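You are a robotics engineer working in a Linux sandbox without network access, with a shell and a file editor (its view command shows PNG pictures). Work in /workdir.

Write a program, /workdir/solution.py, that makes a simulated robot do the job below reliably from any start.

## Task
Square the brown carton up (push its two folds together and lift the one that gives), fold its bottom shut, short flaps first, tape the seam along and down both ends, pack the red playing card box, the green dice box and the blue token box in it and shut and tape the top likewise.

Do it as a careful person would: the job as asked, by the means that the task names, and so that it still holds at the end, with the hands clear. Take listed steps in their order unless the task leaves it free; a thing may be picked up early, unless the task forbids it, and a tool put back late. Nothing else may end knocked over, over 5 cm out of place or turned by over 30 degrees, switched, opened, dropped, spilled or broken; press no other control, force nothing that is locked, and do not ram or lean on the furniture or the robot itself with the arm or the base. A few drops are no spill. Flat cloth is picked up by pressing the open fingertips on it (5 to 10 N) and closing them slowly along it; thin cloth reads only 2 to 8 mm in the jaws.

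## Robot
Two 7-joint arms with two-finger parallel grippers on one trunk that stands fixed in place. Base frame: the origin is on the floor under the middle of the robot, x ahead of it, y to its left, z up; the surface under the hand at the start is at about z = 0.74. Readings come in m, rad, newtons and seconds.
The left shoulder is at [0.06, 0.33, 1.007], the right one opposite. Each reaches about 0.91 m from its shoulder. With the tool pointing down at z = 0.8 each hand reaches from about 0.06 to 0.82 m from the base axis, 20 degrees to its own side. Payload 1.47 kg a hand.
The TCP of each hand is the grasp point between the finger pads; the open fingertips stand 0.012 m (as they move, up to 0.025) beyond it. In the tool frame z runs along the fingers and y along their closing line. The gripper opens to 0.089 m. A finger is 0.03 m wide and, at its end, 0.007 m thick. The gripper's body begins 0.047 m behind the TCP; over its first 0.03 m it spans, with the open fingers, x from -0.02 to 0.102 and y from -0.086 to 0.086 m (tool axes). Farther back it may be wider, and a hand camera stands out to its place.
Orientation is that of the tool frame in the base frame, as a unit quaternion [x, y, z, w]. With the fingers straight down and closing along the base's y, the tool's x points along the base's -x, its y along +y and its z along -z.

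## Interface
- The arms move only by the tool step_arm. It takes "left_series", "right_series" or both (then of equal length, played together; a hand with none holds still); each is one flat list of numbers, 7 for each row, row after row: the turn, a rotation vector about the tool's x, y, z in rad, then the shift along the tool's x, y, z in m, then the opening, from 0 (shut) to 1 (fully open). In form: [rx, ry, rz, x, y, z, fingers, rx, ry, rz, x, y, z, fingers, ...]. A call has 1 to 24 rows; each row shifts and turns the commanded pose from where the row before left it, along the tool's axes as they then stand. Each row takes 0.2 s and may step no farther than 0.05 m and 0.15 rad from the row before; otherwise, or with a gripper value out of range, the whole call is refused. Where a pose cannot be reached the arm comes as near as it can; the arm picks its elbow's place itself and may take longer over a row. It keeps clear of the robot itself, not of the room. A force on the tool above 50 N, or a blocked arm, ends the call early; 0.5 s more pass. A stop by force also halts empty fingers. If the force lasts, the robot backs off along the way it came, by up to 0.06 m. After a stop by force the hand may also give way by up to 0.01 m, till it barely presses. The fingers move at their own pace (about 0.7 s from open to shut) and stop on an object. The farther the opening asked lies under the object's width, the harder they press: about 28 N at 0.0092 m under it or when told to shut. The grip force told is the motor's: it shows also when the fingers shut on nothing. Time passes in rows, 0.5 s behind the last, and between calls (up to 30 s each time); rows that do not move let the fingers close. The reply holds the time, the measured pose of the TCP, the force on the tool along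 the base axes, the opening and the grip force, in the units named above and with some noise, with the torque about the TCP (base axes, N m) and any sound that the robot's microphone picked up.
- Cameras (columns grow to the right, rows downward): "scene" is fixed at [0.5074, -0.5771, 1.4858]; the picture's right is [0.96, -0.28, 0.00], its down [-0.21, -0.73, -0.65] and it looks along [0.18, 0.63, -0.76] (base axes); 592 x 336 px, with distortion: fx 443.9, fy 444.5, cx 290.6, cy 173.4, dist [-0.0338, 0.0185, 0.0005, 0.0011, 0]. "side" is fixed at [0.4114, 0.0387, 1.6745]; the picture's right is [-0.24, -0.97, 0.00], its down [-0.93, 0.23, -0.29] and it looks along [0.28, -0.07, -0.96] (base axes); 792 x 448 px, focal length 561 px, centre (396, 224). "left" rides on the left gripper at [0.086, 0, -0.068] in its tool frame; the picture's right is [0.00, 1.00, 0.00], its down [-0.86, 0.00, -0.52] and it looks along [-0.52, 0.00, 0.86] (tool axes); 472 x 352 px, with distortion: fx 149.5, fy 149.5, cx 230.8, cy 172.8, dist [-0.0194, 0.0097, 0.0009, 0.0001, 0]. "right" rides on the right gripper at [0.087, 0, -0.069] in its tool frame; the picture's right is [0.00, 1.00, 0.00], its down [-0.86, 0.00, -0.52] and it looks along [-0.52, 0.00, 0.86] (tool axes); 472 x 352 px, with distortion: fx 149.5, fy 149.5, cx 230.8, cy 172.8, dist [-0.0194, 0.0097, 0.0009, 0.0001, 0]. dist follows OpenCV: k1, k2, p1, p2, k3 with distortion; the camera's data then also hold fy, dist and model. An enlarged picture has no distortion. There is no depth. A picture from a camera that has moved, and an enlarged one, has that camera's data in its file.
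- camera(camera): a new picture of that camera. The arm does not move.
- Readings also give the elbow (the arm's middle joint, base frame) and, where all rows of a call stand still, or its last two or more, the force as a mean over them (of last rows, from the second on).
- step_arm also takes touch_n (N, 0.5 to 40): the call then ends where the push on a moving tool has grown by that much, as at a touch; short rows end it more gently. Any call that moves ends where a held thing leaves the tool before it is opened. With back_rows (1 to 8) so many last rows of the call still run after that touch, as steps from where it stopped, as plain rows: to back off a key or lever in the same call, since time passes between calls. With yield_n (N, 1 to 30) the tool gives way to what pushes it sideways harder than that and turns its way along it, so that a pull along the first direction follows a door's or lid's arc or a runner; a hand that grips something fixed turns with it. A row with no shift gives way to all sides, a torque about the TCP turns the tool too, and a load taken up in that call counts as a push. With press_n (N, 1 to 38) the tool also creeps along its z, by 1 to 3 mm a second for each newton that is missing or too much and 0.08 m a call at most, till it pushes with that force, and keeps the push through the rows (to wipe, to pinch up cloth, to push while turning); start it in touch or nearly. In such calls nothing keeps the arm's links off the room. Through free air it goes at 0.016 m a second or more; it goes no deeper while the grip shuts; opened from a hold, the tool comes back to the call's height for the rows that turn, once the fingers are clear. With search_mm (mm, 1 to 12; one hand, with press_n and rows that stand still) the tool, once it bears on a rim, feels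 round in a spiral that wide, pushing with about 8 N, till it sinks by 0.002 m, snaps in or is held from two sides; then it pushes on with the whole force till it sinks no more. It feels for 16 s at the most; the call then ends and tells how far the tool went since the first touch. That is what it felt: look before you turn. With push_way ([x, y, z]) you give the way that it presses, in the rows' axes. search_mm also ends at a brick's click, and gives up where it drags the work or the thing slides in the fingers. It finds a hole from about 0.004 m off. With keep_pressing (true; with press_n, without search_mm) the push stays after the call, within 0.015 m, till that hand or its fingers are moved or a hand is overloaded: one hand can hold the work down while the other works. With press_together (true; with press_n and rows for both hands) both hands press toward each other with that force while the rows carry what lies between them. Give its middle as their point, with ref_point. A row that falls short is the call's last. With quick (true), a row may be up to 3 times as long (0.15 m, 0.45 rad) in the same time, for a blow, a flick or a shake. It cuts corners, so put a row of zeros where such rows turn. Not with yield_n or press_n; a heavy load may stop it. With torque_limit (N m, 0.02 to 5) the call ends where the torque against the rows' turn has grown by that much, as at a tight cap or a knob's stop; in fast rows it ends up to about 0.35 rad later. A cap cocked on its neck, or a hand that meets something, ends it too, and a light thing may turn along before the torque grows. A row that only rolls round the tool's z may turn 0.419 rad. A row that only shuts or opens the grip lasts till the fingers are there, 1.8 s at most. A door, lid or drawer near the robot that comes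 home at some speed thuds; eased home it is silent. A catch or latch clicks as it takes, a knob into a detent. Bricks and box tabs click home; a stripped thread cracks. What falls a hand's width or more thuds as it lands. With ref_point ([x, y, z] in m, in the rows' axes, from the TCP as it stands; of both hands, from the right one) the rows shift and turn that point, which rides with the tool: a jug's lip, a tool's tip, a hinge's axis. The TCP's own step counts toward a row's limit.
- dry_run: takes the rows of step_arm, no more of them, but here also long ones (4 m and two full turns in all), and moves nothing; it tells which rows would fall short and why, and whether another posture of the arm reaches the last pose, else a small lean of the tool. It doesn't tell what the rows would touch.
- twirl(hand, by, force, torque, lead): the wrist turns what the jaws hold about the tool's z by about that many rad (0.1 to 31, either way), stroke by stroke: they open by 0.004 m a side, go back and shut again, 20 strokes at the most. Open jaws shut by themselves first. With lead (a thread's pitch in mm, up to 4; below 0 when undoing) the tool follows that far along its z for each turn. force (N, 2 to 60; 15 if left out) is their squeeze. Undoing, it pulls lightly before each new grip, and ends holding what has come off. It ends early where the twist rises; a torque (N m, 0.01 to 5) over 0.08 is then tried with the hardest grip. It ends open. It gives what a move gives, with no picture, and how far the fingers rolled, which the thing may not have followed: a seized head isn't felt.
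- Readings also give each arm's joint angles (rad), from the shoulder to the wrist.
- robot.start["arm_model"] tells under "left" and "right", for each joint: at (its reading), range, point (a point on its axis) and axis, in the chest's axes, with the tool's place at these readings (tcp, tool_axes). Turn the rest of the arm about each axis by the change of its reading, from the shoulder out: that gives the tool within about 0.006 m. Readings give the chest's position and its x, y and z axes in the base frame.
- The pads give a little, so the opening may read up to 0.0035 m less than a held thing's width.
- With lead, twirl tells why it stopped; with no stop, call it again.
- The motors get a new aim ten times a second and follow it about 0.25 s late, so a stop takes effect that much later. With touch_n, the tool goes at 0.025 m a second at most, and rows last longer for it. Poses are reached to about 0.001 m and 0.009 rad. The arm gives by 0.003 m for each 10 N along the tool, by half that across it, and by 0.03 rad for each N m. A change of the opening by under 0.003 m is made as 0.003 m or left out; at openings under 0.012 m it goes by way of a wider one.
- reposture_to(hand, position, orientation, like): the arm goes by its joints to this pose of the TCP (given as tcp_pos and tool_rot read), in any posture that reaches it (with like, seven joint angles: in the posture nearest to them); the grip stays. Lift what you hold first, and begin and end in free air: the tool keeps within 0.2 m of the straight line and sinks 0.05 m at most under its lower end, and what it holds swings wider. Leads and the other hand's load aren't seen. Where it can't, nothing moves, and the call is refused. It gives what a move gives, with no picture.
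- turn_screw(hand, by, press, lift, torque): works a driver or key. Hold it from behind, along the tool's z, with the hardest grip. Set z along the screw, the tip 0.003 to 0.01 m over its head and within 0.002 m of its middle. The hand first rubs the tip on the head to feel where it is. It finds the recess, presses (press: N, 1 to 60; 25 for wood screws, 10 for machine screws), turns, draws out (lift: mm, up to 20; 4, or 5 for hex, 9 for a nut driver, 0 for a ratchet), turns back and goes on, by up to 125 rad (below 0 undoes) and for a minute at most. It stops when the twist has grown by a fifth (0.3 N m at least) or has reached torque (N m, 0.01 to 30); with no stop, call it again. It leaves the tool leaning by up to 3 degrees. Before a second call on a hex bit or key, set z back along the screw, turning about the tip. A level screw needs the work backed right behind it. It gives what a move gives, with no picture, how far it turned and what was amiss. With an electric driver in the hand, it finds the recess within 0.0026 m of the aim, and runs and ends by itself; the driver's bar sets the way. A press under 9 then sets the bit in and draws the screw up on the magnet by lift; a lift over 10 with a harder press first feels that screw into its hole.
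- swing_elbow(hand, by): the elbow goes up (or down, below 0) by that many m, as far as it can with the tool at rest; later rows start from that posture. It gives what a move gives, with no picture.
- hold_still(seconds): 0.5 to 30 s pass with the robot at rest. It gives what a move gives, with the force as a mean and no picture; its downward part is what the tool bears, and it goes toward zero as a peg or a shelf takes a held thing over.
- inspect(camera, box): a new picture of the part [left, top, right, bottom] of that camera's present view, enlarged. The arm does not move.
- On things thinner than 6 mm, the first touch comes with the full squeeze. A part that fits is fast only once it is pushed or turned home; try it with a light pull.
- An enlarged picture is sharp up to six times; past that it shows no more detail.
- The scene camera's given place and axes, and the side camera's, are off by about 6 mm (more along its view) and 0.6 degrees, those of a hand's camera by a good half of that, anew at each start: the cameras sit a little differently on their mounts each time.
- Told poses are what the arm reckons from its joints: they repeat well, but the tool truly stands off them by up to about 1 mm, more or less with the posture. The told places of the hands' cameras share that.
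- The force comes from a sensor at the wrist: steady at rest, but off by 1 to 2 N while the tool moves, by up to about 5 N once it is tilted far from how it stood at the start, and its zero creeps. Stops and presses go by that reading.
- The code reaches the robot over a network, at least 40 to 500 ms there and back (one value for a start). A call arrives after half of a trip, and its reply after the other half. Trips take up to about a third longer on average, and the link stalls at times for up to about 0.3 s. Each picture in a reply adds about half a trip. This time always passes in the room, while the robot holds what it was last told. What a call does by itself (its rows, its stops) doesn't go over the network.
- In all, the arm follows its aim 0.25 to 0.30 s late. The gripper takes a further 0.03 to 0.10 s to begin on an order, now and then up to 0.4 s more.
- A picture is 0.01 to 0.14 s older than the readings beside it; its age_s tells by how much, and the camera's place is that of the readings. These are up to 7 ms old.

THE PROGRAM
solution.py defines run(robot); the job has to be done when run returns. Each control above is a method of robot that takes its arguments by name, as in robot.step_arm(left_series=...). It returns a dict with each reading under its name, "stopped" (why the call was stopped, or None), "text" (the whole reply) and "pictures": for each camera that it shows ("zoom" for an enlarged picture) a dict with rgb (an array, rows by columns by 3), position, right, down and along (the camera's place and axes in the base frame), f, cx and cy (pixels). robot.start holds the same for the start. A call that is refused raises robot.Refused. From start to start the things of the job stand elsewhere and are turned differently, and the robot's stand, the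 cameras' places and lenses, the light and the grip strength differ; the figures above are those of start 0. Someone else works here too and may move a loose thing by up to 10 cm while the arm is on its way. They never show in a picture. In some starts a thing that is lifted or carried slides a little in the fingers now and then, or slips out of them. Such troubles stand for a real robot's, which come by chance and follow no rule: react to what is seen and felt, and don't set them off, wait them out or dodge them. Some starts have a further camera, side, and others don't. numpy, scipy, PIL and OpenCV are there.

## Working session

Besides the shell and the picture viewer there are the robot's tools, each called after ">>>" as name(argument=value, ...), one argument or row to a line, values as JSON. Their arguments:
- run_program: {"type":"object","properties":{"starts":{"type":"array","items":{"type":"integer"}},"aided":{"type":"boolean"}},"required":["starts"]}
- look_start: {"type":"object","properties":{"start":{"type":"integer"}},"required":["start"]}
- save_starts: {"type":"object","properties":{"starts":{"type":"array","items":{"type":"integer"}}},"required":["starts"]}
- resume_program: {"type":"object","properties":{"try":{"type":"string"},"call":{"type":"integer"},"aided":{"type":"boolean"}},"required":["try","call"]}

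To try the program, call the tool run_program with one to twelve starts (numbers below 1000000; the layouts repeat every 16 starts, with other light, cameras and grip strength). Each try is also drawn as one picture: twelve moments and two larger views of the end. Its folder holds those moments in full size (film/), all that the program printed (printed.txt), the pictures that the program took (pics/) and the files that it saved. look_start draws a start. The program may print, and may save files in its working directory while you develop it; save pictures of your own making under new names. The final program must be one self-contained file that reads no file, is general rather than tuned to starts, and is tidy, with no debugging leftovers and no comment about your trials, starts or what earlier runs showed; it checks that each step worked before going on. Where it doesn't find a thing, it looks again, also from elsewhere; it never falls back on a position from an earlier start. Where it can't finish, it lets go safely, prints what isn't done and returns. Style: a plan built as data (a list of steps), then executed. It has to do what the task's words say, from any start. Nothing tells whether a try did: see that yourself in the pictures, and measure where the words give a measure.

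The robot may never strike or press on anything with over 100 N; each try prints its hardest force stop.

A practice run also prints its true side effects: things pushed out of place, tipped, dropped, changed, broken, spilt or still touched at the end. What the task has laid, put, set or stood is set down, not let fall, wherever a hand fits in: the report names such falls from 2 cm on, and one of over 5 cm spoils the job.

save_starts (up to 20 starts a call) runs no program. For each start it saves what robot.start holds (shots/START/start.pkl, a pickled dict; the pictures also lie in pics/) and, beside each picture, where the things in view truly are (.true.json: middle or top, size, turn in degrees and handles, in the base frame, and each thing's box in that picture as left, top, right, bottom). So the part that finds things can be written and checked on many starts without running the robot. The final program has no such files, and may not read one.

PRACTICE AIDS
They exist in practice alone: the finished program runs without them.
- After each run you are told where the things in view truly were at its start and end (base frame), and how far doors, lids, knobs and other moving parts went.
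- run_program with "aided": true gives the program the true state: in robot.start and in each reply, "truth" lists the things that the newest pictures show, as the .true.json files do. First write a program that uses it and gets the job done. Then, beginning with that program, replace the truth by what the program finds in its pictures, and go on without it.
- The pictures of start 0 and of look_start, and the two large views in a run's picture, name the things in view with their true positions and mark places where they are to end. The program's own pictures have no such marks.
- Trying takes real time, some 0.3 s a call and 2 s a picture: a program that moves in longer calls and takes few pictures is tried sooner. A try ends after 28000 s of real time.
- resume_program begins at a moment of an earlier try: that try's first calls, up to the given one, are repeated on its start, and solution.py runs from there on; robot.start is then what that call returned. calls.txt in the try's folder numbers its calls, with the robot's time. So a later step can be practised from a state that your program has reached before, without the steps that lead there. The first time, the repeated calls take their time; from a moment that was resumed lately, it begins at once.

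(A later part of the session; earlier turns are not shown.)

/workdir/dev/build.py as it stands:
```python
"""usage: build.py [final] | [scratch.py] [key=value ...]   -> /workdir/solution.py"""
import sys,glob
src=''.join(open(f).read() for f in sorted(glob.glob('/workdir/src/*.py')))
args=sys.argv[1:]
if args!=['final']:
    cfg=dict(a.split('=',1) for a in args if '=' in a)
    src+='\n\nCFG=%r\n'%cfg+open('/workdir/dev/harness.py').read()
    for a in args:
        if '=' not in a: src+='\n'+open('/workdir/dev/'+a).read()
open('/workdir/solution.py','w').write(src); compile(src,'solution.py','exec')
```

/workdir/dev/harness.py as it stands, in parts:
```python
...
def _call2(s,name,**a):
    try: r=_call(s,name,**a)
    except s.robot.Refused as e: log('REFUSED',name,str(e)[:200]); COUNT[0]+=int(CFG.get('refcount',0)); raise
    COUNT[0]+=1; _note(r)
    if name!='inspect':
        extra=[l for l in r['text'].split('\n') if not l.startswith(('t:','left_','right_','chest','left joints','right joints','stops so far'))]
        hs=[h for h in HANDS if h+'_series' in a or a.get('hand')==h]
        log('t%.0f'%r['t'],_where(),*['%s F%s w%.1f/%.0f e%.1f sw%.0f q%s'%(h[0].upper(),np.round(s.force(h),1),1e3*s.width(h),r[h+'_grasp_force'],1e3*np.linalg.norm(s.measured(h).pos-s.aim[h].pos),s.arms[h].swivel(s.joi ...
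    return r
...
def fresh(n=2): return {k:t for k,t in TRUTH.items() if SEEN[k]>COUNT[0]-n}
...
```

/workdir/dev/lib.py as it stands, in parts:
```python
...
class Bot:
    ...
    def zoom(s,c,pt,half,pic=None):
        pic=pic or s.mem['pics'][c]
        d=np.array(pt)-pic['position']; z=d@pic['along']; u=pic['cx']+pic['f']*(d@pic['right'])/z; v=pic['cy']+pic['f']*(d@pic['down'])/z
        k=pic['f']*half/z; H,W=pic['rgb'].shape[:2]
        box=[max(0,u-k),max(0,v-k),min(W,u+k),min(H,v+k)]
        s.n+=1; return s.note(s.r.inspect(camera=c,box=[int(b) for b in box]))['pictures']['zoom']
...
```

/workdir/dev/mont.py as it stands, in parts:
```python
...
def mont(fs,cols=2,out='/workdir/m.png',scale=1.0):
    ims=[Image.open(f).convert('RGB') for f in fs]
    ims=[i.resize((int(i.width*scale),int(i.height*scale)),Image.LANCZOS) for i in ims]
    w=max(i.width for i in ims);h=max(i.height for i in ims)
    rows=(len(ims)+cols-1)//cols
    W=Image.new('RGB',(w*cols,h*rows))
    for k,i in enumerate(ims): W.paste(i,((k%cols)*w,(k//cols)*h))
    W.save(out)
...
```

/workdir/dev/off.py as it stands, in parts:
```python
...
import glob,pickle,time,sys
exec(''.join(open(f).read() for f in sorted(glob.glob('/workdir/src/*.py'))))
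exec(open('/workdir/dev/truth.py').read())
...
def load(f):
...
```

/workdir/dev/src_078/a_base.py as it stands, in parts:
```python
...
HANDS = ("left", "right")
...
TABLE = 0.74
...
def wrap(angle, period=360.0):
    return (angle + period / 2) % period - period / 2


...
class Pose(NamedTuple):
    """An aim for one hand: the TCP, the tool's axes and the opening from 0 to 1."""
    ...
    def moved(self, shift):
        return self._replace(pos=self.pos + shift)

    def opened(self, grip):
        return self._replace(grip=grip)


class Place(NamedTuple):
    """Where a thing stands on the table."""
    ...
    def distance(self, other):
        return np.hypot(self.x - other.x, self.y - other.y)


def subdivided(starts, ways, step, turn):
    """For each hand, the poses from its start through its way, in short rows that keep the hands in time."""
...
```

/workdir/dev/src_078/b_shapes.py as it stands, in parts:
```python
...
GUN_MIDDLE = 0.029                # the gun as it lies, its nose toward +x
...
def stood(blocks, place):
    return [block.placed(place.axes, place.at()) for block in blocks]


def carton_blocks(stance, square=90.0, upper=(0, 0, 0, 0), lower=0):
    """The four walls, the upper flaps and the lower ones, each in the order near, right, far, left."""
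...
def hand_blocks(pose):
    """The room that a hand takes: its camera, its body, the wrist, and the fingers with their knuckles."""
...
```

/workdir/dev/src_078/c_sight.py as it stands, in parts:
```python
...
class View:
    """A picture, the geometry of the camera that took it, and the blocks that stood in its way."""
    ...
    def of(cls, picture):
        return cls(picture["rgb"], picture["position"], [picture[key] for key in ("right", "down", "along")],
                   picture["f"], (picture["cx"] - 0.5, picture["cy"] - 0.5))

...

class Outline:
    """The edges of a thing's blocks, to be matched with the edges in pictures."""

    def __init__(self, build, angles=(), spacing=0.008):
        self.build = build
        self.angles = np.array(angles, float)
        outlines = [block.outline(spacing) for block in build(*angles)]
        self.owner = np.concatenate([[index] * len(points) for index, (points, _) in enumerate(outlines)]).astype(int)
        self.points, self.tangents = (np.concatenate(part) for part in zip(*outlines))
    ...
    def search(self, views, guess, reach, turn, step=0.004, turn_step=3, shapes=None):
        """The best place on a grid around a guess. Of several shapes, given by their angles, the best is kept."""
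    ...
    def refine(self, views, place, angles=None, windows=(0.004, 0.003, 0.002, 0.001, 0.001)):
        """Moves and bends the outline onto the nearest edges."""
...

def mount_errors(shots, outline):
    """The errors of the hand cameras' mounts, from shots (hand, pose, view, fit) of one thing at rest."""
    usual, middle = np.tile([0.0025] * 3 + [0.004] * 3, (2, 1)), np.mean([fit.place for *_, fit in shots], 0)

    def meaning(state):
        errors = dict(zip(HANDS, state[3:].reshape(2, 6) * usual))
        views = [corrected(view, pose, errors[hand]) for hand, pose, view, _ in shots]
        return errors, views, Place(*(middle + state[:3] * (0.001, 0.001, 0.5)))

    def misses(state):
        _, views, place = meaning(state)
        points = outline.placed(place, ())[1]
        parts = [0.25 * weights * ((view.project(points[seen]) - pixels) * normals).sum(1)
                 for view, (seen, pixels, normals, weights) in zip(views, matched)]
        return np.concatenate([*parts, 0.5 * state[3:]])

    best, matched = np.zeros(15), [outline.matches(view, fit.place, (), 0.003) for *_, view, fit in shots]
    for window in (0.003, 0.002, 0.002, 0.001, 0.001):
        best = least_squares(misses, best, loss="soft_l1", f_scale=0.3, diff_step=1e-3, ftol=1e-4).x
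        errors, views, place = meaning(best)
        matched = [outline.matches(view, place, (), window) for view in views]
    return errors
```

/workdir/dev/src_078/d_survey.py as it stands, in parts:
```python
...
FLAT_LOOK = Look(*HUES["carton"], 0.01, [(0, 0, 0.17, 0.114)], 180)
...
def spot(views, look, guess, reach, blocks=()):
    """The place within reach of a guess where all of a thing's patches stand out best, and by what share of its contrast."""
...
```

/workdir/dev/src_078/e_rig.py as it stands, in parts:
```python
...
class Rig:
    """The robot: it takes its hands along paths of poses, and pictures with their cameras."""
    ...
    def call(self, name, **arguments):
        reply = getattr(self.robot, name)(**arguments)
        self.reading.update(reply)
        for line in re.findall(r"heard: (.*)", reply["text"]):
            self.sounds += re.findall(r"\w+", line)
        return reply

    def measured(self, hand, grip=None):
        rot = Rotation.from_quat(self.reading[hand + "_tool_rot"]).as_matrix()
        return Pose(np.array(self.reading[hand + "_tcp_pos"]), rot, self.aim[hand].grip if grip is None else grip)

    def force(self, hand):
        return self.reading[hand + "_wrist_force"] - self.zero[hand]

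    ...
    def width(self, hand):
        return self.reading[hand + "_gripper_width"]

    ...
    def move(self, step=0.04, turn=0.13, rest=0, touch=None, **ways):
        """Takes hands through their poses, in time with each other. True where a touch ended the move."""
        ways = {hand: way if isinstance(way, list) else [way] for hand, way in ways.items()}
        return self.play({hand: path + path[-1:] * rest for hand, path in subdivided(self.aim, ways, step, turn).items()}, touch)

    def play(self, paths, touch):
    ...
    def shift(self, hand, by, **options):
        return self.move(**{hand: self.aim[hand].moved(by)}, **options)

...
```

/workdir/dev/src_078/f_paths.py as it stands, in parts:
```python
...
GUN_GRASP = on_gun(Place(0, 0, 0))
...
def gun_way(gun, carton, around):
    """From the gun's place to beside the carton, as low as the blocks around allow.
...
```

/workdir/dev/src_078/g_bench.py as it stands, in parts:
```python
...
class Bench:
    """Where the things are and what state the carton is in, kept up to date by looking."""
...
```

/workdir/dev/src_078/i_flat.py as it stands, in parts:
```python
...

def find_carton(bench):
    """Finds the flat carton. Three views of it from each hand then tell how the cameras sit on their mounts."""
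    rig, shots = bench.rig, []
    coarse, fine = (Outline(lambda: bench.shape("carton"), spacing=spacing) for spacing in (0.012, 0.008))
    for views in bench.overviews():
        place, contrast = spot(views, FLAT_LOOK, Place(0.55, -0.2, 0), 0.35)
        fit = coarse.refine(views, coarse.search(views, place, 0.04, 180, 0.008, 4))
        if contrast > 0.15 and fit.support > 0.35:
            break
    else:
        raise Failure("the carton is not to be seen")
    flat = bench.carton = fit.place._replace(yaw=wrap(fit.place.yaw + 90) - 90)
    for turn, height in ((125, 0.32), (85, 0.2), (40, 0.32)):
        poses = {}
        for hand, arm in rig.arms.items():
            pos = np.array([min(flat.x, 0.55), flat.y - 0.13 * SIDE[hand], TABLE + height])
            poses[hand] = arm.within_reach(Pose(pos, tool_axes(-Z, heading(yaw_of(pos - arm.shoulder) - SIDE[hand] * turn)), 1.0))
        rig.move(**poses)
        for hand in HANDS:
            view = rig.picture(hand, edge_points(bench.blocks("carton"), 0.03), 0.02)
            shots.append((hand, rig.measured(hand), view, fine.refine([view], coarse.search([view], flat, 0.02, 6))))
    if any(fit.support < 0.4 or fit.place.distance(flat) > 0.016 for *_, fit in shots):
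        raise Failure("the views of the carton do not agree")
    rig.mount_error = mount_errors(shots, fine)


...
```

View /workdir/m.png

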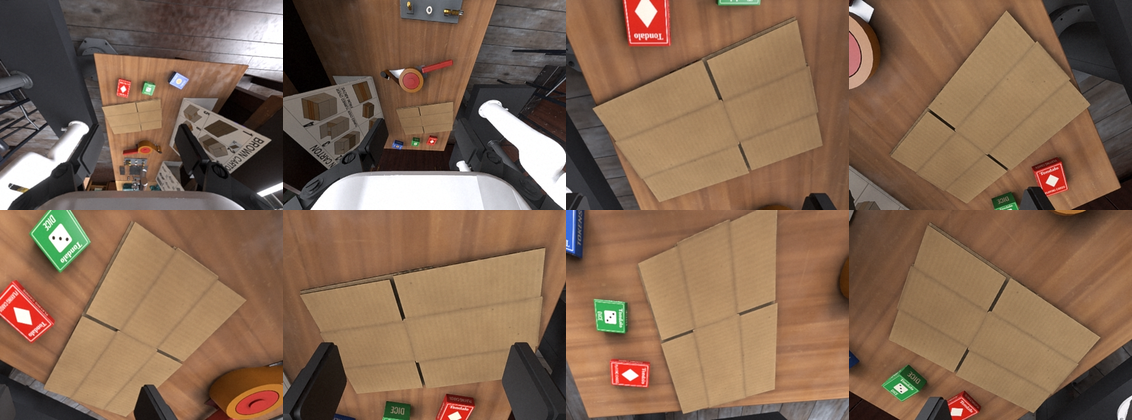

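```bash
cd /workdir; grep -l "def find_carton" src/*; python - <<'EOF'
import re,glob
s=''.join(open(f).read() for f in sorted(glob.glob('/workdir/src/*.py')))
for n in ('find_carton',):
    m=re.search(r'^def %s\(.*?(?=^\n\n)'%n,s,re.S|re.M); print(m.group(0))
a=s.index('class Outline'); b=s.index('def mount_errors'); print(s[a:b])
EOF
cat dev/off.py | cut -c1-200
```

```text
src/i_flat.py
def find_carton(bench):
    """Finds the flat carton. Three views of it from each hand then tell how the cameras sit on their mounts."""
    rig, shots = bench.rig, []
    coarse, fine = (Outline(lambda: bench.shape("carton"), spacing=spacing) for spacing in (0.012, 0.008))
    for views in bench.overviews():
        place, contrast = spot(views, FLAT_LOOK, Place(0.55, -0.2, 0), 0.35)
        fit = coarse.refine(views, coarse.search(views, place, 0.04, 180, 0.008, 4))
        if contrast > 0.15 and fit.support > 0.35:
            break
    else:
        raise Failure("the carton is not to be seen")
    flat = bench.carton = fit.place._replace(yaw=wrap(fit.place.yaw + 90) - 90)
    for turn, height in ((125, 0.32), (85, 0.2), (40, 0.32)):
        poses = {}
        for hand, arm in rig.arms.items():
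            pos = np.array([min(flat.x, 0.55), flat.y - 0.13 * SIDE[hand], TABLE + height])
            poses[hand] = arm.within_reach(Pose(pos, tool_axes(-Z, heading(yaw_of(pos - arm.shoulder) - SIDE[hand] * turn)), 1.0))
        rig.move(**poses)
        for hand in HANDS:
            view = rig.picture(hand, edge_points(bench.blocks("carton"), 0.03), 0.02)
            shots.append((hand, rig.measured(hand), view, fine.refine([view], coarse.search([view], flat, 0.02, 6))))
    if any(fit.support < 0.4 or fit.place.distance(flat) > 0.016 for *_, fit in shots):
        raise Failure("the views of the carton do not agree")
    rig.mount_error = mount_errors(shots, fine)

class Outline:
    """The edges of a thing's blocks, to be matched with the edges in pictures."""

    def __init__(self, build, angles=(), spacing=0.008):
        self.build = build
        self.angles = np.array(angles, float)
        outlines = [block.outline(spacing) for block in build(*angles)]
        self.owner = np.concatenate([[index] * len(points) for index, (points, _) in enumerate(outlines)]).astype(int)
        self.points, self.tangents = (np.concatenate(part) for part in zip(*outlines))

    def placed(self, place, angles):
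        """The blocks, the points and the edges' directions in the base frame."""
        blocks = stood(self.build(*angles), place)
        centres, axes = (np.array([getattr(block, part) for block in blocks])[self.owner] for part in ("centre", "axes"))
        return blocks, centres + np.einsum("nij,nj->ni", axes, self.points), np.einsum("nij,nj->ni", axes, self.tangents)

    def scores(self, views, maps, place, angles, shifts):
        """How well the outline lies on edges, for each of some shifts."""
        blocks, points, tangents = self.placed(place, angles)
        scores = np.zeros(len(shifts))
        for view, edges in zip(views, maps):
            own = ~np.any([block.hides(points, view.position) for block in blocks], 0)
            normals = edge_normals(view, points[own], tangents[own])
            bins = np.round(np.degrees(np.arctan2(normals[:, 1], normals[:, 0])) / 15).astype(int) % 12
            pixels = np.round(view.project(points[own] + shifts[:, None])).astype(int)
            inside = np.all((pixels >= 0) & (pixels < view.size), -1)
            column, row = np.clip(pixels, 0, view.size - 1).transpose(2, 0, 1)
            scores += (edges[bins, row, column] * inside).sum(1)
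        return scores

    def search(self, views, guess, reach, turn, step=0.004, turn_step=3, shapes=None):
        """The best place on a grid around a guess. Of several shapes, given by their angles, the best is kept."""
        offsets = np.arange(-reach, reach + step / 2, step)
        shifts = np.array([(x, y, 0) for x in offsets for y in offsets])
        maps = [view.edge_maps(step / 2 * view.scale(guess.at())) for view in views]
        found = []
        yaws = guess.yaw + np.arange(-turn, turn + turn_step / 2, turn_step)
        for angles, yaw in itertools.product(shapes or [self.angles], yaws):
            scores = self.scores(views, maps, guess._replace(yaw=yaw), angles, shifts)
            x, y, _ = shifts[scores.argmax()]
            found.append((scores.max(), Place(guess.x + x, guess.y + y, yaw), tuple(angles)))
        _, place, self.angles = max(found)
        return place

    def bend(self, views, place, choices):
        """The best angles, tried one at a time from the choices for each."""
        maps = [view.edge_maps(0.002 * view.scale(place.at())) for view in views]
        angles = list(self.angles)
        for index, values in choices.items():
            angles[index] = max(values, key=lambda value: self.scores(
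                views, maps, place, angles[:index] + [value] + angles[index + 1:], np.zeros((1, 3)))[0])
        return angles

    def matches(self, view, place, angles, window):
        """Which points are in view, and for those the nearest clear edge: its pixel, normal and weight."""
        blocks, points, tangents = self.placed(place, angles)
        seen = np.flatnonzero(view.shows(points, blocks))
        if not len(seen):
            return seen, np.zeros((0, 2)), np.zeros((0, 2)), np.zeros(0)
        pixels, normals = view.project(points[seen]), edge_normals(view, points[seen], tangents[seen])
        spread = max(1.5, window * view.scale(place.at()))
        offsets = np.arange(-np.ceil(2 * spread) - 1, np.ceil(2 * spread) + 1.1, 0.5)
        lines = pixels[:, None] + offsets[:, None] * normals[:, None]
        tones = sum(sample(view.tones, lines + side * normals[:, None, ::-1] * (1, -1)) for side in (-1.5, 0, 1.5)) / 3
        slope = np.linalg.norm((tones[:, 2:] - tones[:, :-2]) * EDGE_WEIGHTS, axis=-1)
        before, here, after = slope[:, :-2], slope[:, 1:-1], slope[:, 2:]
        clear = (here >= before) * (here > after) * here ** 2 / (here ** 2 + 0.04 ** 2) * here ** 0.25
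        pick = np.arange(len(seen)), (clear * np.exp(-(offsets[2:-2] / spread) ** 2 / 2)).argmax(1)
        peak = 0.25 * (after[pick] - before[pick]) / np.maximum(2 * here[pick] - before[pick] - after[pick], 1e-6)
        found = offsets[2:-2][pick[1]] + np.clip(peak, -0.25, 0.25)
        clarity = (clear[pick] > 0) * here[pick] ** 2 / (here[pick] ** 2 + 0.03 ** 2)
        return seen, pixels + found[:, None] * normals, normals, clarity

    def refine(self, views, place, angles=None, windows=(0.004, 0.003, 0.002, 0.001, 0.001)):
        """Moves and bends the outline onto the nearest edges."""
        state = np.r_[place, self.angles if angles is None else angles]
        units = np.r_[0.001, 0.001, 0.5, np.ones(len(state) - 3)]
        for window in windows:
            matched = [self.matches(view, Place(*state[:3]), state[3:], window) for view in views]

            def misses(change):
                changed = state + change * units
                points = self.placed(Place(*changed[:3]), changed[3:])[1]
                return np.concatenate([((view.project(points[seen]) - pixels) * normals).sum(1)
                                       for view, (seen, pixels, normals, _) in zip(views, matched)])

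            weights = np.concatenate([match[3] for match in matched])
            miss = misses(0)
            slopes = np.array([misses(change) - miss for change in np.eye(len(state))]).T
            change = np.zeros(len(state))
            for scale in (4, 2, 1, 1):
                trust = weights / (1 + ((miss + slopes @ change) / scale) ** 2)
                stiffness = slopes.T @ (slopes * trust[:, None]) + 0.05 * np.eye(len(state))
                change = -np.linalg.solve(stiffness, slopes.T @ (trust * miss))
            state = state + change * units
        close = np.abs(miss + slopes @ change) < max(1.5, 0.001 * views[0].scale(place.at()))
        support = np.sum(weights * close) / max(len(weights), 30)
        return Fit(Place(*state[:3]), state[3:], support)


def edge_normals(view, points, tangents):
    along = view.project(points + 0.001 * tangents) - view.project(points)
    return along[:, ::-1] * (1, -1) / (np.linalg.norm(along, axis=1, keepdims=True) + 1e-9)


def corrected(view, pose, error):
    """A view from a hand's camera, given how far that camera sits off its told place in the tool's axes."""
    rot = turn_matrix(pose.rot @ error[3:])
    return View(view.rgb, view.position + pose.rot @ error[:3], view.axes @ rot.T, view.focal, view.centre, view.in_the_way)



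"""offline helpers: from off import *"""
import glob,pickle,time,sys
exec(''.join(open(f).read() for f in sorted(glob.glob('/workdir/src/*.py'))))
exec(open('/workdir/dev/truth.py').read())
_h=open('/workdir/dev/harness.py').read(); exec(_h[_h.index('def rich'):_h.index('def fresh')])
np.set_printoptions(precision=4, suppress=True, linewidth=170)
def load(f):
    d=rich(pickle.load(open(f,'rb')))
    if 'bench' in d:
        b=Bench(object.__new__(Rig)); b.__dict__.update(d['bench']); b.rig.lost=set(); d['bench']=b; return d
    V=[]
    for v in d['views']:
        w=View(v['rgb'],v['position'],v['axes'],v['focal'],v['centre']-0.5,hand_blocks(Pose(*v['pose']))[1:])
        w.pose=Pose(*v['pose']); w.hand=v.get('hand'); V.append(w)
    d['views']=V; return d
def shots(pat): return sorted(glob.glob('/workdir/runs/'+pat+'.pkl'))
def tplace(T,k):
    if k=='flat':
        if 'brown carton' in T: k='brown carton'
        else:
            p=Place(*T['inside']['top'][:2],T['inside']['yaw']); return p.shifted(0,0.0395)
    k=NAMES.get(k,k)
    return Place(*T[k]['centre'][:2],T[k]['yaw'])
def draw(view,o=None,place=None,angles=None,k=1,col=(0,255,255)):
    im=cv2.resize(np.ascontiguousarray(view.rgb[...,::-1]).astype(np.uint8),None,fx=k,fy=k,interpolation=cv2.INTER_CUBIC)
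    if o is not None:
        B,P,_=o.placed(place,o.angles if angles is None else angles)
        for p in view.project(P[view.shows(P,B)]): cv2.circle(im,tuple(int(x) for x in np.round(((p+0.5)*k-0.5)*16)),16,col,-1,cv2.LINE_AA,4)
    return im
def mont(ims,cols=2,out='/workdir/m.png'):
    h=max(i.shape[0] for i in ims); w=max(i.shape[1] for i in ims); R=(len(ims)+cols-1)//cols; M=np.zeros((h*R,w*cols,3),np.uint8)
    for n,i in enumerate(ims): M[n//cols*h:n//cols*h+i.shape[0],n%cols*w:n%cols*w+i.shape[1]]=i
    cv2.imwrite(out,M)
def show_fit(d,k=1,fit=None):
    b=d['bench']; f=fit or d['fit']; a=b.angles.copy(); a[list(d['args'][2])]=f.angles
    o=Outline(lambda:carton_blocks(b.stance,a[0],a[1:],b.lower))
    return [draw(v,o,f.place,k=k) for v in d['views']]
cv2.setNumThreads(1)
```

```bash
cd /workdir/dev; cat > pics.py <<'EOF'
"""views from the pictures of final-build runs (hand pose rebuilt from the camera data)"""
from off import *
import json
def pic(f):
    j=json.load(open(f[:-4]+'.json')); j['rgb']=cv2.imread(f)[...,::-1].copy(); return j
def zooms(d): return sorted(glob.glob('/workdir/runs/'+d+'/pics/*zoom.png'))
def hview(f,hand,grip=1.):
    s=pic(f[:-12]+'000_%s.png'%hand); M=np.diag([-1.,1,-1])@np.column_stack([s['right'],s['down'],s['along']]); j=pic(f)
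    R=np.column_stack([j['right'],j['down'],j['along']])@M.T; v=View.of(j)
    v.pose=Pose(np.array(j['position'])-R@np.array([.0865,0,-.0685]),R,grip); v.hand=hand; v.in_the_way=hand_blocks(v.pose)[1:]; return v
def pair(fs):
    vs=[hview(f,h) for f,h in zip(fs,HANDS)]; w=vs[0].in_the_way+vs[1].in_the_way
    for v in vs: v.in_the_way=w
    return vs
def dirs(*pats): return [d.split('/')[-1] for p in pats for d in sorted(glob.glob('/workdir/runs/'+p))]
EOF
cat > flats.py <<'EOF'
from pics import *
from multiprocessing import Pool
def one(d):
    fs=zooms(d); coarse,fine=(Outline(lambda:carton_blocks('lying',2.,np.zeros(4),0),spacing=s) for s in (.012,.008))
    views=pair(fs[:2]); place,contrast=spot(views,FLAT_LOOK,Place(.55,-.2,0),.35); fit=coarse.refine(views,coarse.search(views,place,.04,180,.008,4))
    flat=fit.place._replace(yaw=wrap(fit.place.yaw+90)-90); out=[]
    for k in (2,4,6):
        for v in pair(fs[k:k+2]): out.append(fine.refine([v],coarse.search([v],flat,.02,6)))
    mid=Place(*np.median([f.place for f in out],0))
    return '%s c%.2f s%.2f yaw%.0f spot%.0f off%.0f | '%(d[-2:],contrast,fit.support,flat.yaw,1e3*place.distance(mid),1e3*flat.distance(mid))+' '.join('%.0f/%.0f/%.0f'%(100*f.support,1e3*f.place.distance(flat),1e3*f.place.distance(mid)) for f in out)
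if __name__=='__main__':
    for r in Pool(4).map(one,dirs(*sys.argv[1:])): print(r)
EOF
OMP_NUM_THREADS=1 python flats.py '066*' '070*' '071*' '075*' '078*'; nproc
```

```text
42 c0.32 s0.75 yaw-111 spot1 off2 | 84/4/6 85/6/4 79/2/2 86/4/2 82/4/2 89/1/2
45 c0.32 s0.75 yaw-171 spot2 off0 | 69/2/2 69/2/2 66/2/2 67/1/1 74/3/3 69/0/0
50 c0.33 s0.76 yaw-71 spot1 off1 | 65/1/1 70/0/1 69/3/3 60/3/3 61/6/6 73/5/5
56 c0.38 s0.73 yaw-101 spot5 off6 | 82/2/7 58/8/4 79/6/5 52/6/2 78/10/6 62/5/0
64 c0.29 s0.80 yaw-105 spot5 off1 | 91/1/2 81/4/3 88/1/0 80/1/0 79/2/1 78/3/4
65 c0.34 s0.77 yaw-77 spot1 off0 | 61/1/0 73/2/2 68/1/1 60/1/1 73/1/1 64/3/2
67 c0.26 s0.74 yaw-100 spot8 off6 | 82/8/3 55/6/8 80/8/2 60/1/5 85/7/2 62/5/8
68 c0.35 s0.75 yaw-90 spot8 off5 | 65/1/3 64/6/3 65/4/3 54/8/4 60/6/3 63/9/4
69 c0.36 s0.80 yaw-139 spot5 off4 | 83/6/1 81/3/1 82/5/1 78/2/2 75/5/2 79/2/5
70 c0.39 s0.78 yaw-119 spot7 off2 | 86/6/7 64/1/2 81/6/5 56/3/2 78/8/6 62/3/2
71 c0.30 s0.69 yaw-105 spot5 off3 | 82/7/6 56/9/8 75/3/2 43/5/5 74/4/2 56/4/7
73 c0.34 s0.70 yaw-97 spot2 off3 | 63/1/3 65/5/3 63/1/2 61/4/2 66/2/0 75/3/0
75 c0.35 s0.79 yaw-91 spot3 off4 | 66/3/1 60/4/1 54/6/5 50/5/3 61/6/1 55/7/5
76 c0.33 s0.77 yaw-63 spot5 off3 | 73/0/3 83/7/4 79/3/1 81/3/2 77/7/5 78/4/6
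78 c0.34 s0.79 yaw-60 spot0 off0 | 79/3/2 82/2/2 73/1/1 78/1/2 77/1/1 69/2/3
79 c0.33 s0.84 yaw-75 spot2 off3 | 73/1/2 81/4/1 77/3/1 80/3/1 66/6/4 79/2/3
80 c0.28 s0.81 yaw-105 spot5 off3 | 66/1/2 65/5/3 55/3/4 54/4/1 52/2/1 60/5/2
81 c0.34 s0.76 yaw-77 spot5 off6 | 80/2/7 87/9/4 81/3/4 78/9/4 77/7/3 84/9/3
82 c0.33 s0.79 yaw-71 spot3 off2 | 61/1/1 56/4/2 61/2/3 50/5/4 54/5/7 62/9/10
83 c0.34 s0.69 yaw-100 spot3 off1 | 50/5/5 66/2/2 51/4/4 68/2/2 45/2/2 69/1/1
84 c0.32 s0.83 yaw-90 spot2 off2 | 85/1/2 78/3/2 86/1/2 79/5/4 86/3/3 80/6/4
85 c0.36 s0.85 yaw-139 spot1 off1 | 86/5/4 71/2/3 79/3/2 69/1/2 66/2/2 67/3/3
86 c0.34 s0.74 yaw-119 spot7 off6 | 79/10/7 66/4/10 74/9/5 63/3/7 68/7/2 70/7/6
87 c0.38 s0.75 yaw-104 spot6 off2 | 60/5/5 72/4/6 49/6/4 64/2/3 42/4/1 74/3/1
88 c0.34 s0.76 yaw-101 spot2 off1 | 74/2/3 75/1/1 73/3/3 65/2/1 60/7/6 74/2/1
89 c0.33 s0.67 yaw-97 spot2 off2 | 55/1/1 52/5/3 62/2/1 49/3/1 59/5/3 57/2/2
90 c0.37 s0.82 yaw-112 spot1 off1 | 73/2/3 56/6/5 70/1/2 48/5/5 72/2/3 62/8/7
91 c0.37 s0.89 yaw-91 spot5 off1 | 91/2/3 89/4/3 79/3/2 86/1/1 79/4/3 84/2/3
92 c0.37 s0.72 yaw-63 spot2 off3 | 63/2/5 59/4/2 57/3/6 58/5/3 58/7/6 55/5/3
93 c0.34 s0.74 yaw-171 spot3 off0 | 52/3/3 75/2/3 51/1/1 72/0/1 35/4/4 74/2/2
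94 c0.30 s0.83 yaw-60 spot4 off0 | 69/3/3 62/3/3 63/2/2 50/2/2 66/3/3 60/4/3
95 c0.31 s0.84 yaw-74 spot5 off3 | 75/1/2 58/3/1 69/2/1 60/5/2 63/2/1 45/6/4
2
```

```bash
cd /workdir; python - <<'EOF'
def sub(p,old,new):
    s=open(p).read(); assert s.count(old)==1,(p,old,s.count(old)); open(p,'w').write(s.replace(old,new))
sub('src/i_flat.py','''    if any(fit.support < 0.4 or fit.place.distance(flat) > 0.016 for *_, fit in shots):
''','''    shots = [(*shot, fit) for *shot, fit in shots if fit.support > 0.25 and fit.place.distance(flat) < 0.018]
    if len(shots) < 5:
''')
EOF
cd dev; python - <<'EOF'
from mont import mont
import glob
d='/workdir/runs/078_start90/'
print(sorted(f[-9:] for f in glob.glob(d+'film/*')))
fs=sorted(glob.glob(d+'pics/*zoom.png')); print([f[-12:-9] for f in fs[40:56]])
print(''.join(open(d+'calls.txt').readlines()[104:124]).replace('\n','; '))
mont(fs[44:52],4,scale=.66)
EOF
```

```text
['00_0s.png', '1061s.png', '1_29s.png', '2_61s.png', '3_88s.png', '_119s.png', '_160s.png', '_219s.png', '_302s.png', '_418s.png', '_560s.png', '_826s.png']
['121', '122', '130', '131', '137', '139', '147', '148', '152', '153', '154', '156', '159', '160', '161', '163']
105 201.1 s step_arm; 106 201.2 s inspect; 107 201.3 s inspect; 108 203.7 s step_arm; 109 206.8 s reposture_to; 110 208.4 s step_arm; 111 209.8 s step_arm; 112 209.9 s inspect; 113 211.4 s step_arm; 114 211.4 s inspect; 115 215.4 s step_arm; 116 216.6 s step_arm; 117 219.2 s step_arm; 118 223.6 s step_arm; 119 224.4 s step_arm; 120 226.3 s step_arm; 121 227.0 s inspect; 122 228.0 s inspect; 123 234.7 s step_arm; 124 236.5 s step_arm; 
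```

View /workdir/m.png

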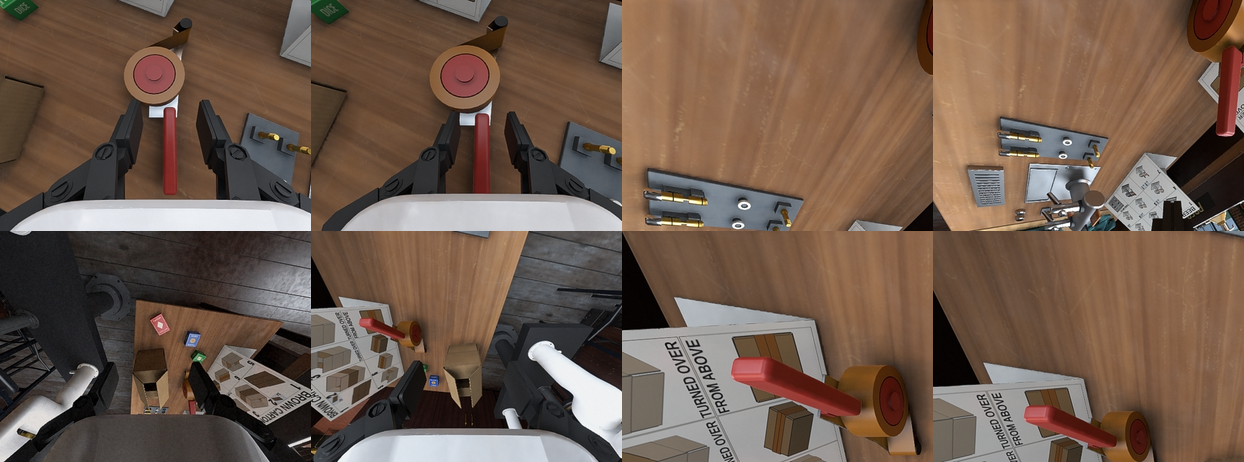

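```bash
cd /workdir
cat > dev/x_carry.py <<'EOF'
def run(robot):
    bench=Bench(Rig(robot)); rig=bench.rig; BENCH[0]=bench
    rig.aim['right']=rig.aim['right'].opened(0.); rig.holding['right']='gun'
    gun,carton=Place(*eval(CFG['gun'])),Place(*eval(CFG['carton']))
    around=stood(carton_blocks('on flaps',90,np.array([42,87,42,87.]),0),carton)
    path=subdivided(rig.aim,{'right':[rig.aim['right'].moved(.06*Z)]},.006,.13)['right']
    path+=subdivided({'right':path[-1]},{'right':gun_way(gun,carton,around)},.04,.13)['right']
    n=int(CFG.get('n',3))
    for k in range(0,len(path),n):
        try: rig.play({'right':path[k:k+n]},None)
        except Failure as e: print(k,e); break
        r=rig.call('camera',camera='right'); T=fresh(1).get('red tape gun'); p=rig.measured('right')
        print(k+n,np.round(p.pos-TABLE*Z,2),'F',np.round(rig.force('right')).astype(int),'w%.1f'%(1e3*rig.width('right')),T and np.round(1e3*(GUN_GRASP.rot@((T['centre']-p.pos)@p.rot)+GUN_GRASP.pos-(TABLE+GUN_MIDDLE)*Z)).astype(int))
_init=Rig.__init__
def _init2(s,robot):
    st=dict(robot.start); st['pictures']={h:robot.camera(camera=h)['pictures'][h] for h in HANDS}
    st['arm_model']=pickle.load(open(sorted(glob.glob('/workdir/shots/*/start.pkl'))[0],'rb'))['arm_model']; st.setdefault('chest position',[0,0,1.007])
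    _init(s,type('R',(),dict(start=st,Refused=robot.Refused))); s.robot=robot
Rig.__init__=_init2
EOF
cd dev; python build.py x_carry.py gun=.589,-.605,15 carton=.467,-.27,-84
```

```text
(no output)
```

>>> resume_program(
  try="078_start90",
  call=116,
  aided=true,
)

```text
start 90: the program crashed; ended at 218 s after 4 calls; force stops 0; side effects: prize tape gun is still touched; picture: runs/079_start90/film.png
truly, at the start (base frame, m): red playing card box middle [0.503, -0.025, 0.75], turned 31.0 degrees; brown carton inside top [0.465, -0.189, 0.813], turned -112.0 degrees; green dice box middle [0.72, -0.207, 0.758], turned 66.0 degrees; blue token box middle [0.663, -0.098, 0.756], turned 173.0 degrees; brown carton left bottom flap middle [0.441, -0.147, 0.748], turned to 0.0 degrees (shut 90.0, open 0.0); brown carton left wall middle [0.513, -0.176, 0.748], turned to 2.0 degrees (shut 90.0, open 0.0); brown carton back wall middle [0.45, -0.334, 0.751], turned to 178.0 degrees (shut 90.0, open 0.0); brown carton front bottom flap middle [0.426, -0.174, 0.742], turned to 0.0 degrees (shut 90.0, open 0.0); brown carton right wall middle [0.439, -0.362, 0.744], turned to 2.0 degrees (shut 90.0, open 0.0); brown carton back bottom flap middle [0.374, -0.304, 0.751], turned to 0.0 degrees (shut 90.0, open 0.0); brown carton back top flap middle [0.525, -0.364, 0.751], turned to 0.0 degrees (shut 90.0, open 0.0); brown carton right bottom flap middle [0.367, -0.333, 0.744], turned to -0.0 degrees (shut 90.0, open 0.0); brown carton right top flap middle [0.511, -0.39, 0.744], turned to -0.0 degrees (shut 90.0, open 0.0); brown carton left top flap middle [0.585, -0.205, 0.748], turned to 0.0 degrees (shut 90.0, open 0.0); brown carton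 front top flap middle [0.577, -0.234, 0.742], turned to 0.0 degrees (shut 90.0, open 0.0); red tape gun middle [0.589, -0.605, 0.769], turned 15.0 degrees
truly, at the end (base frame, m): brown carton middle [0.396, -0.279, 0.856], turned -84.0 degrees; red playing card box middle [0.503, -0.025, 0.75], turned 31.0 degrees; brown carton inside top [0.467, -0.271, 0.896], turned -84.0 degrees; green dice box middle [0.72, -0.207, 0.758], turned 66.0 degrees; blue token box middle [0.663, -0.098, 0.756], turned 173.0 degrees; red tape gun middle [0.589, -0.606, 0.787], turned 15.0 degrees; white washer middle [0.505, -0.793, 0.758], turned 82.0 degrees; faucet lever middle [0.569, -0.803, 0.771], turned -98.0 degrees; brown carton left bottom flap middle [0.46, -0.204, 0.9], turned to 87.0 degrees (shut 90.0, open 0.0); valve spool middle [0.424, -0.782, 0.764], turned -98.0 degrees; brown carton left wall middle [0.456, -0.168, 0.856], turned to 91.0 degrees (shut 90.0, open 0.0); brown carton front bottom flap middle [0.42, -0.276, 0.929], turned to 42.1 degrees (shut 90.0, open 0.0); white washer middle [0.498, -0.845, 0.758], turned 82.0 degrees; brown carton back bottom flap middle [0.515, -0.263, 0.929], turned to 42.0 degrees (shut 90.0, open 0.0); faucet lever middle [0.562, -0.854, 0.771], turned -98.0 degrees; valve spool middle [0.416, -0.833, 0.764], turned -98.0 degrees
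truly, parts that move: brown carton left bottom flap turns from 90 (shut) to 0 (open) degrees: 0 at the start, 0 to 165 on the way, 87 at the end; brown carton left wall turns from 90 (shut) to 0 (open) degrees: 2 at the start, 2 to 134.8 on the way, 91 at the end; brown carton back wall turns from 90 (shut) to 0 (open) degrees: 178 at the start, 45.2 to 178 on the way, 89 at the end; brown carton front bottom flap turns from 90 (shut) to 0 (open) degrees: 0 at the start, 0 to 84.7 on the way, 42.1 at the end; brown carton right wall turns from 90 (shut) to 0 (open) degrees: 2 at the start, 2 to 134.8 on the way, 91 at the end; brown carton back bottom flap turns from 90 (shut) to 0 (open) degrees: 0 at the start, 0 to 85.2 on the way, 42 at the end; brown carton back top flap turns from 90 (shut) to 0 (open) degrees: 0 at the start, -0.1 to 0.3 on the way, 0.3 at the end; brown carton right bottom flap turns from 90 (shut) to 0 (open) degrees: -0 at the start, -0 to 166 on the way, 87.1 at the end
Traceback (most recent call last):
  File "solution.py", line 2306, in run
    r=rig.call('camera',camera='right'); T=fresh(1).get('red tape gun'); p=rig.measured('right')
  File "solution.py", line 2206, in _call2
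    log('t%.0f'%r['t'],_where(),*['%s F%s w%.1f/%.0f e%.1f sw%.0f q%s'%(h[0].upper(),np.round(s.force(h),1),1e3*s.width(h),r[h+'_grasp_force'],1e3*np.linalg.norm(s.measured(h).pos-s.aim[h].pos),s.arms[h].swivel(s.joints(h)),np.round(s.joints(h)[4:],1)) for h in hs],('TEXT '+' | '.join(extra)[:260]) if extra else '')
                ~^^^^^
KeyError: 't'
```

```bash
cd /workdir/dev; sed -i "s/if name!='inspect':/if name not in('inspect','camera'):/" harness.py; python build.py x_carry.py gun=.589,-.605,15 carton=.467,-.27,-84
```

```text
(no output)
```

>>> resume_program(
  try="078_start90",
  call=116,
  aided=true,
)

```text
start 90: the program ran to its end; ended at 232 s after 26 calls; force stops 0; side effects: prize tape gun is still touched; picture: runs/080_start90/film.png
truly, at the start (base frame, m): red playing card box middle [0.503, -0.025, 0.75], turned 31.0 degrees; brown carton inside top [0.465, -0.189, 0.813], turned -112.0 degrees; green dice box middle [0.72, -0.207, 0.758], turned 66.0 degrees; blue token box middle [0.663, -0.098, 0.756], turned 173.0 degrees; brown carton left bottom flap middle [0.441, -0.147, 0.748], turned to 0.0 degrees (shut 90.0, open 0.0); brown carton left wall middle [0.513, -0.176, 0.748], turned to 2.0 degrees (shut 90.0, open 0.0); brown carton back wall middle [0.45, -0.334, 0.751], turned to 178.0 degrees (shut 90.0, open 0.0); brown carton front bottom flap middle [0.426, -0.174, 0.742], turned to 0.0 degrees (shut 90.0, open 0.0); brown carton right wall middle [0.439, -0.362, 0.744], turned to 2.0 degrees (shut 90.0, open 0.0); brown carton back bottom flap middle [0.374, -0.304, 0.751], turned to 0.0 degrees (shut 90.0, open 0.0); brown carton back top flap middle [0.525, -0.364, 0.751], turned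 to 0.0 degrees (shut 90.0, open 0.0); brown carton right bottom flap middle [0.367, -0.333, 0.744], turned to -0.0 degrees (shut 90.0, open 0.0); brown carton right top flap middle [0.511, -0.39, 0.744], turned to -0.0 degrees (shut 90.0, open 0.0); brown carton left top flap middle [0.585, -0.205, 0.748], turned to 0.0 degrees (shut 90.0, open 0.0); brown carton front top flap middle [0.577, -0.234, 0.742], turned to 0.0 degrees (shut 90.0, open 0.0); red tape gun middle [0.589, -0.605, 0.769], turned 15.0 degrees
truly, at the end (base frame, m): brown carton middle [0.396, -0.279, 0.856], turned -84.0 degrees; red playing card box middle [0.503, -0.025, 0.75], turned 31.0 degrees; brown carton inside top [0.467, -0.271, 0.896], turned -84.0 degrees; green dice box middle [0.72, -0.207, 0.758], turned 66.0 degrees; blue token box middle [0.663, -0.098, 0.756], turned 173.0 degrees; red tape gun middle [0.469, -0.538, 0.955], turned -130.0 degrees; brown carton left bottom flap middle [0.46, -0.204, 0.9], turned to 87.0 degrees (shut 90.0, open 0.0); brown carton left wall middle [0.456, -0.168, 0.856], turned to 91.0 degrees (shut 90.0, open 0.0); brown carton front bottom flap middle [0.42, -0.276, 0.929], turned to 42.1 degrees (shut 90.0, open 0.0); brown carton right wall middle [0.478, -0.371, 0.856], turned to 91.0 degrees (shut 90.0, open 0.0); brown carton right bottom flap middle [0.474, -0.335, 0.9], turned to 87.1 degrees (shut 90.0, open 0.0); brown carton back bottom flap middle [0.515, -0.263, 0.929], turned to 42.0 degrees (shut 90.0, open 0.0); brown carton left top flap middle [0.456, -0.168, 0.779], turned to -0.0 degrees (shut 90.0, open 0.0); brown carton back wall middle [0.538, -0.26, 0.856], turned to 89.0 degrees (shut 90.0, open 0.0); brown carton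 right top flap middle [0.478, -0.371, 0.779], turned to -0.0 degrees (shut 90.0, open 0.0); brown carton front top flap middle [0.396, -0.279, 0.775], turned to 1.1 degrees (shut 90.0, open 0.0)
truly, parts that move: brown carton left bottom flap turns from 90 (shut) to 0 (open) degrees: 0 at the start, 0 to 87 on the way, 87 at the end; brown carton left wall turns from 90 (shut) to 0 (open) degrees: 2 at the start, 2 to 91 on the way, 91 at the end; brown carton back wall turns from 90 (shut) to 0 (open) degrees: 178 at the start, 89 to 178 on the way, 89 at the end; brown carton front bottom flap turns from 90 (shut) to 0 (open) degrees: 0 at the start, 0 to 42.1 on the way, 42.1 at the end; brown carton right wall turns from 90 (shut) to 0 (open) degrees: 2 at the start, 2 to 91 on the way, 91 at the end; brown carton back bottom flap turns from 90 (shut) to 0 (open) degrees: 0 at the start, 0 to 42 on the way, 42 at the end; brown carton back top flap turns from 90 (shut) to 0 (open) degrees: 0 at the start, 0 to 0 on the way, 0 at the end; brown carton right bottom flap turns from 90 (shut) to 0 (open) degrees: -0 at the start, -0 to 87.1 on the way, 87.1 at the end
3 [ 0.54 -0.64  0.05] F [ 0  0 -4] w22.1 [1 1 1]
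6 [ 0.54 -0.64  0.07] F [ 0  0 -4] w22.1 [1 1 1]
9 [ 0.54 -0.64  0.08] F [ 0  0 -4] w22.1 [1 1 1]
12 [ 0.54 -0.63  0.09] F [ 0  0 -4] w22.1 [0 1 1]
15 [ 0.53 -0.62  0.12] F [ 0  0 -4] w22.1 [0 1 1]
18 [ 0.52 -0.6   0.15] F [ 0  0 -4] w22.1 [1 1 1]
21 [ 0.51 -0.59  0.17] F [ 0  1 -4] w22.1 [0 1 1]
24 [ 0.51 -0.57  0.19] F [ 0  0 -4] w22.1 [1 0 1]
27 [ 0.5  -0.56  0.21] F [ 0  0 -4] w22.1 [0 0 0]
30 [ 0.49 -0.54  0.24] F [ 0  0 -4] w22.1 [ 0 -1  1]
33 [ 0.48 -0.53  0.26] F [ 0  1 -4] w22.1 [0 0 0]
36 [ 0.48 -0.52  0.27] F [ 0  0 -4] w22.1 [0 0 0]
```

```bash
cd /workdir/dev; python - <<'EOF'
s=open('x_carry.py').read()
a=s.index("    path=subdivided"); b=s.index("_init=Rig")
s=s[:a]+'''    rig.shift('right',.06*Z,step=.006); way=gun_way(gun,carton,around)
    for k in range(int(CFG['n'])):
        try: rig.move(step=float(CFG['step']),turn=float(CFG['turn']),right=way[::-1] if k%2 else way)
        except Failure as e: print(k,e,rig.reading['stopped']); break
        r=rig.call('camera',camera='right'); T=fresh(1).get('red tape gun'); p=rig.measured('right')
        print(k,T and np.round(1e3*(GUN_GRASP.rot@((T['centre']-p.pos)@p.rot)+GUN_GRASP.pos-(TABLE+GUN_MIDDLE)*Z)).astype(int),'%.0f'%rig.reading['right_grasp_force'],end='; ')
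'''+s[b:]
open('x_carry.py','w').write(s)
EOF
python build.py x_carry.py gun=.589,-.605,15 carton=.467,-.27,-84 n=24 step=.04 turn=.13
```

```text
(no output)
```

>>> resume_program(
  try="078_start90",
  call=116,
  aided=true,
)

```text
start 90: the program ran to its end; ended at 225 s after 4 calls; force stops 0; side effects: none; picture: runs/081_start90/film.png
truly, at the start (base frame, m): red playing card box middle [0.503, -0.025, 0.75], turned 31.0 degrees; brown carton inside top [0.465, -0.189, 0.813], turned -112.0 degrees; green dice box middle [0.72, -0.207, 0.758], turned 66.0 degrees; blue token box middle [0.663, -0.098, 0.756], turned 173.0 degrees; brown carton left bottom flap middle [0.441, -0.147, 0.748], turned to 0.0 degrees (shut 90.0, open 0.0); brown carton left wall middle [0.513, -0.176, 0.748], turned to 2.0 degrees (shut 90.0, open 0.0); brown carton back wall middle [0.45, -0.334, 0.751], turned to 178.0 degrees (shut 90.0, open 0.0); brown carton front bottom flap middle [0.426, -0.174, 0.742], turned to 0.0 degrees (shut 90.0, open 0.0); brown carton right wall middle [0.439, -0.362, 0.744], turned to 2.0 degrees (shut 90.0, open 0.0); brown carton back bottom flap middle [0.374, -0.304, 0.751], turned to 0.0 degrees (shut 90.0, open 0.0); brown carton back top flap middle [0.525, -0.364, 0.751], turned to 0.0 degrees (shut 90.0, open 0.0); brown carton right bottom flap middle [0.367, -0.333, 0.744], turned to -0.0 degrees (shut 90.0, open 0.0); brown carton right top flap middle [0.511, -0.39, 0.744], turned to -0.0 degrees (shut 90.0, open 0.0); brown carton left top flap middle [0.585, -0.205, 0.748], turned to 0.0 degrees (shut 90.0, open 0.0); brown carton front top flap middle [0.577, -0.234, 0.742], turned to 0.0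 degrees (shut 90.0, open 0.0); red tape gun middle [0.589, -0.605, 0.769], turned 15.0 degrees
truly, at the end (base frame, m): brown carton middle [0.396, -0.279, 0.856], turned -84.0 degrees; red playing card box middle [0.503, -0.025, 0.75], turned 31.0 degrees; brown carton inside top [0.467, -0.271, 0.896], turned -84.0 degrees; green dice box middle [0.72, -0.207, 0.758], turned 66.0 degrees; blue token box middle [0.663, -0.098, 0.756], turned 173.0 degrees; brown carton left bottom flap middle [0.46, -0.204, 0.9], turned to 87.0 degrees (shut 90.0, open 0.0); brown carton left wall middle [0.456, -0.168, 0.856], turned to 91.0 degrees (shut 90.0, open 0.0); brown carton front bottom flap middle [0.42, -0.276, 0.929], turned to 42.1 degrees (shut 90.0, open 0.0); brown carton right wall middle [0.478, -0.371, 0.856], turned to 91.0 degrees (shut 90.0, open 0.0); brown carton right bottom flap middle [0.474, -0.335, 0.9], turned to 87.1 degrees (shut 90.0, open 0.0); brown carton back bottom flap middle [0.515, -0.263, 0.929], turned to 42.0 degrees (shut 90.0, open 0.0); red tape gun middle [0.599, -0.489, 0.789], turned 27.0 degrees; brown carton left top flap middle [0.456, -0.168, 0.779], turned to -0.0 degrees (shut 90.0, open 0.0); brown carton back wall middle [0.538, -0.26, 0.856], turned to 89.0 degrees (shut 90.0, open 0.0); brown carton right top flap middle [0.478, -0.371, 0.779], turned to -0.0 degrees (shut 90.0, open 0.0); brown carton front top flap middle [0.396, -0.279, 0.775], turned to 1.1 degrees (shut 90.0, open 0.0)
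truly, parts that move: brown carton left bottom flap turns from 90 (shut) to 0 (open) degrees: 0 at the start, 0 to 87 on the way, 87 at the end; brown carton left wall turns from 90 (shut) to 0 (open) degrees: 2 at the start, 2 to 91 on the way, 91 at the end; brown carton back wall turns from 90 (shut) to 0 (open) degrees: 178 at the start, 89 to 178 on the way, 89 at the end; brown carton front bottom flap turns from 90 (shut) to 0 (open) degrees: 0 at the start, 0 to 42.1 on the way, 42.1 at the end; brown carton right wall turns from 90 (shut) to 0 (open) degrees: 2 at the start, 2 to 91 on the way, 91 at the end; brown carton back bottom flap turns from 90 (shut) to 0 (open) degrees: 0 at the start, 0 to 42 on the way, 42 at the end; brown carton back top flap turns from 90 (shut) to 0 (open) degrees: 0 at the start, 0 to 0 on the way, 0 at the end; brown carton right bottom flap turns from 90 (shut) to 0 (open) degrees: -0 at the start, -0 to 87.1 on the way, 87.1 at the end
0 the tape gun is not between the fingers stopped in row 24 (right hand): the held thing left the tool; the commanded pose is now the measured one
```

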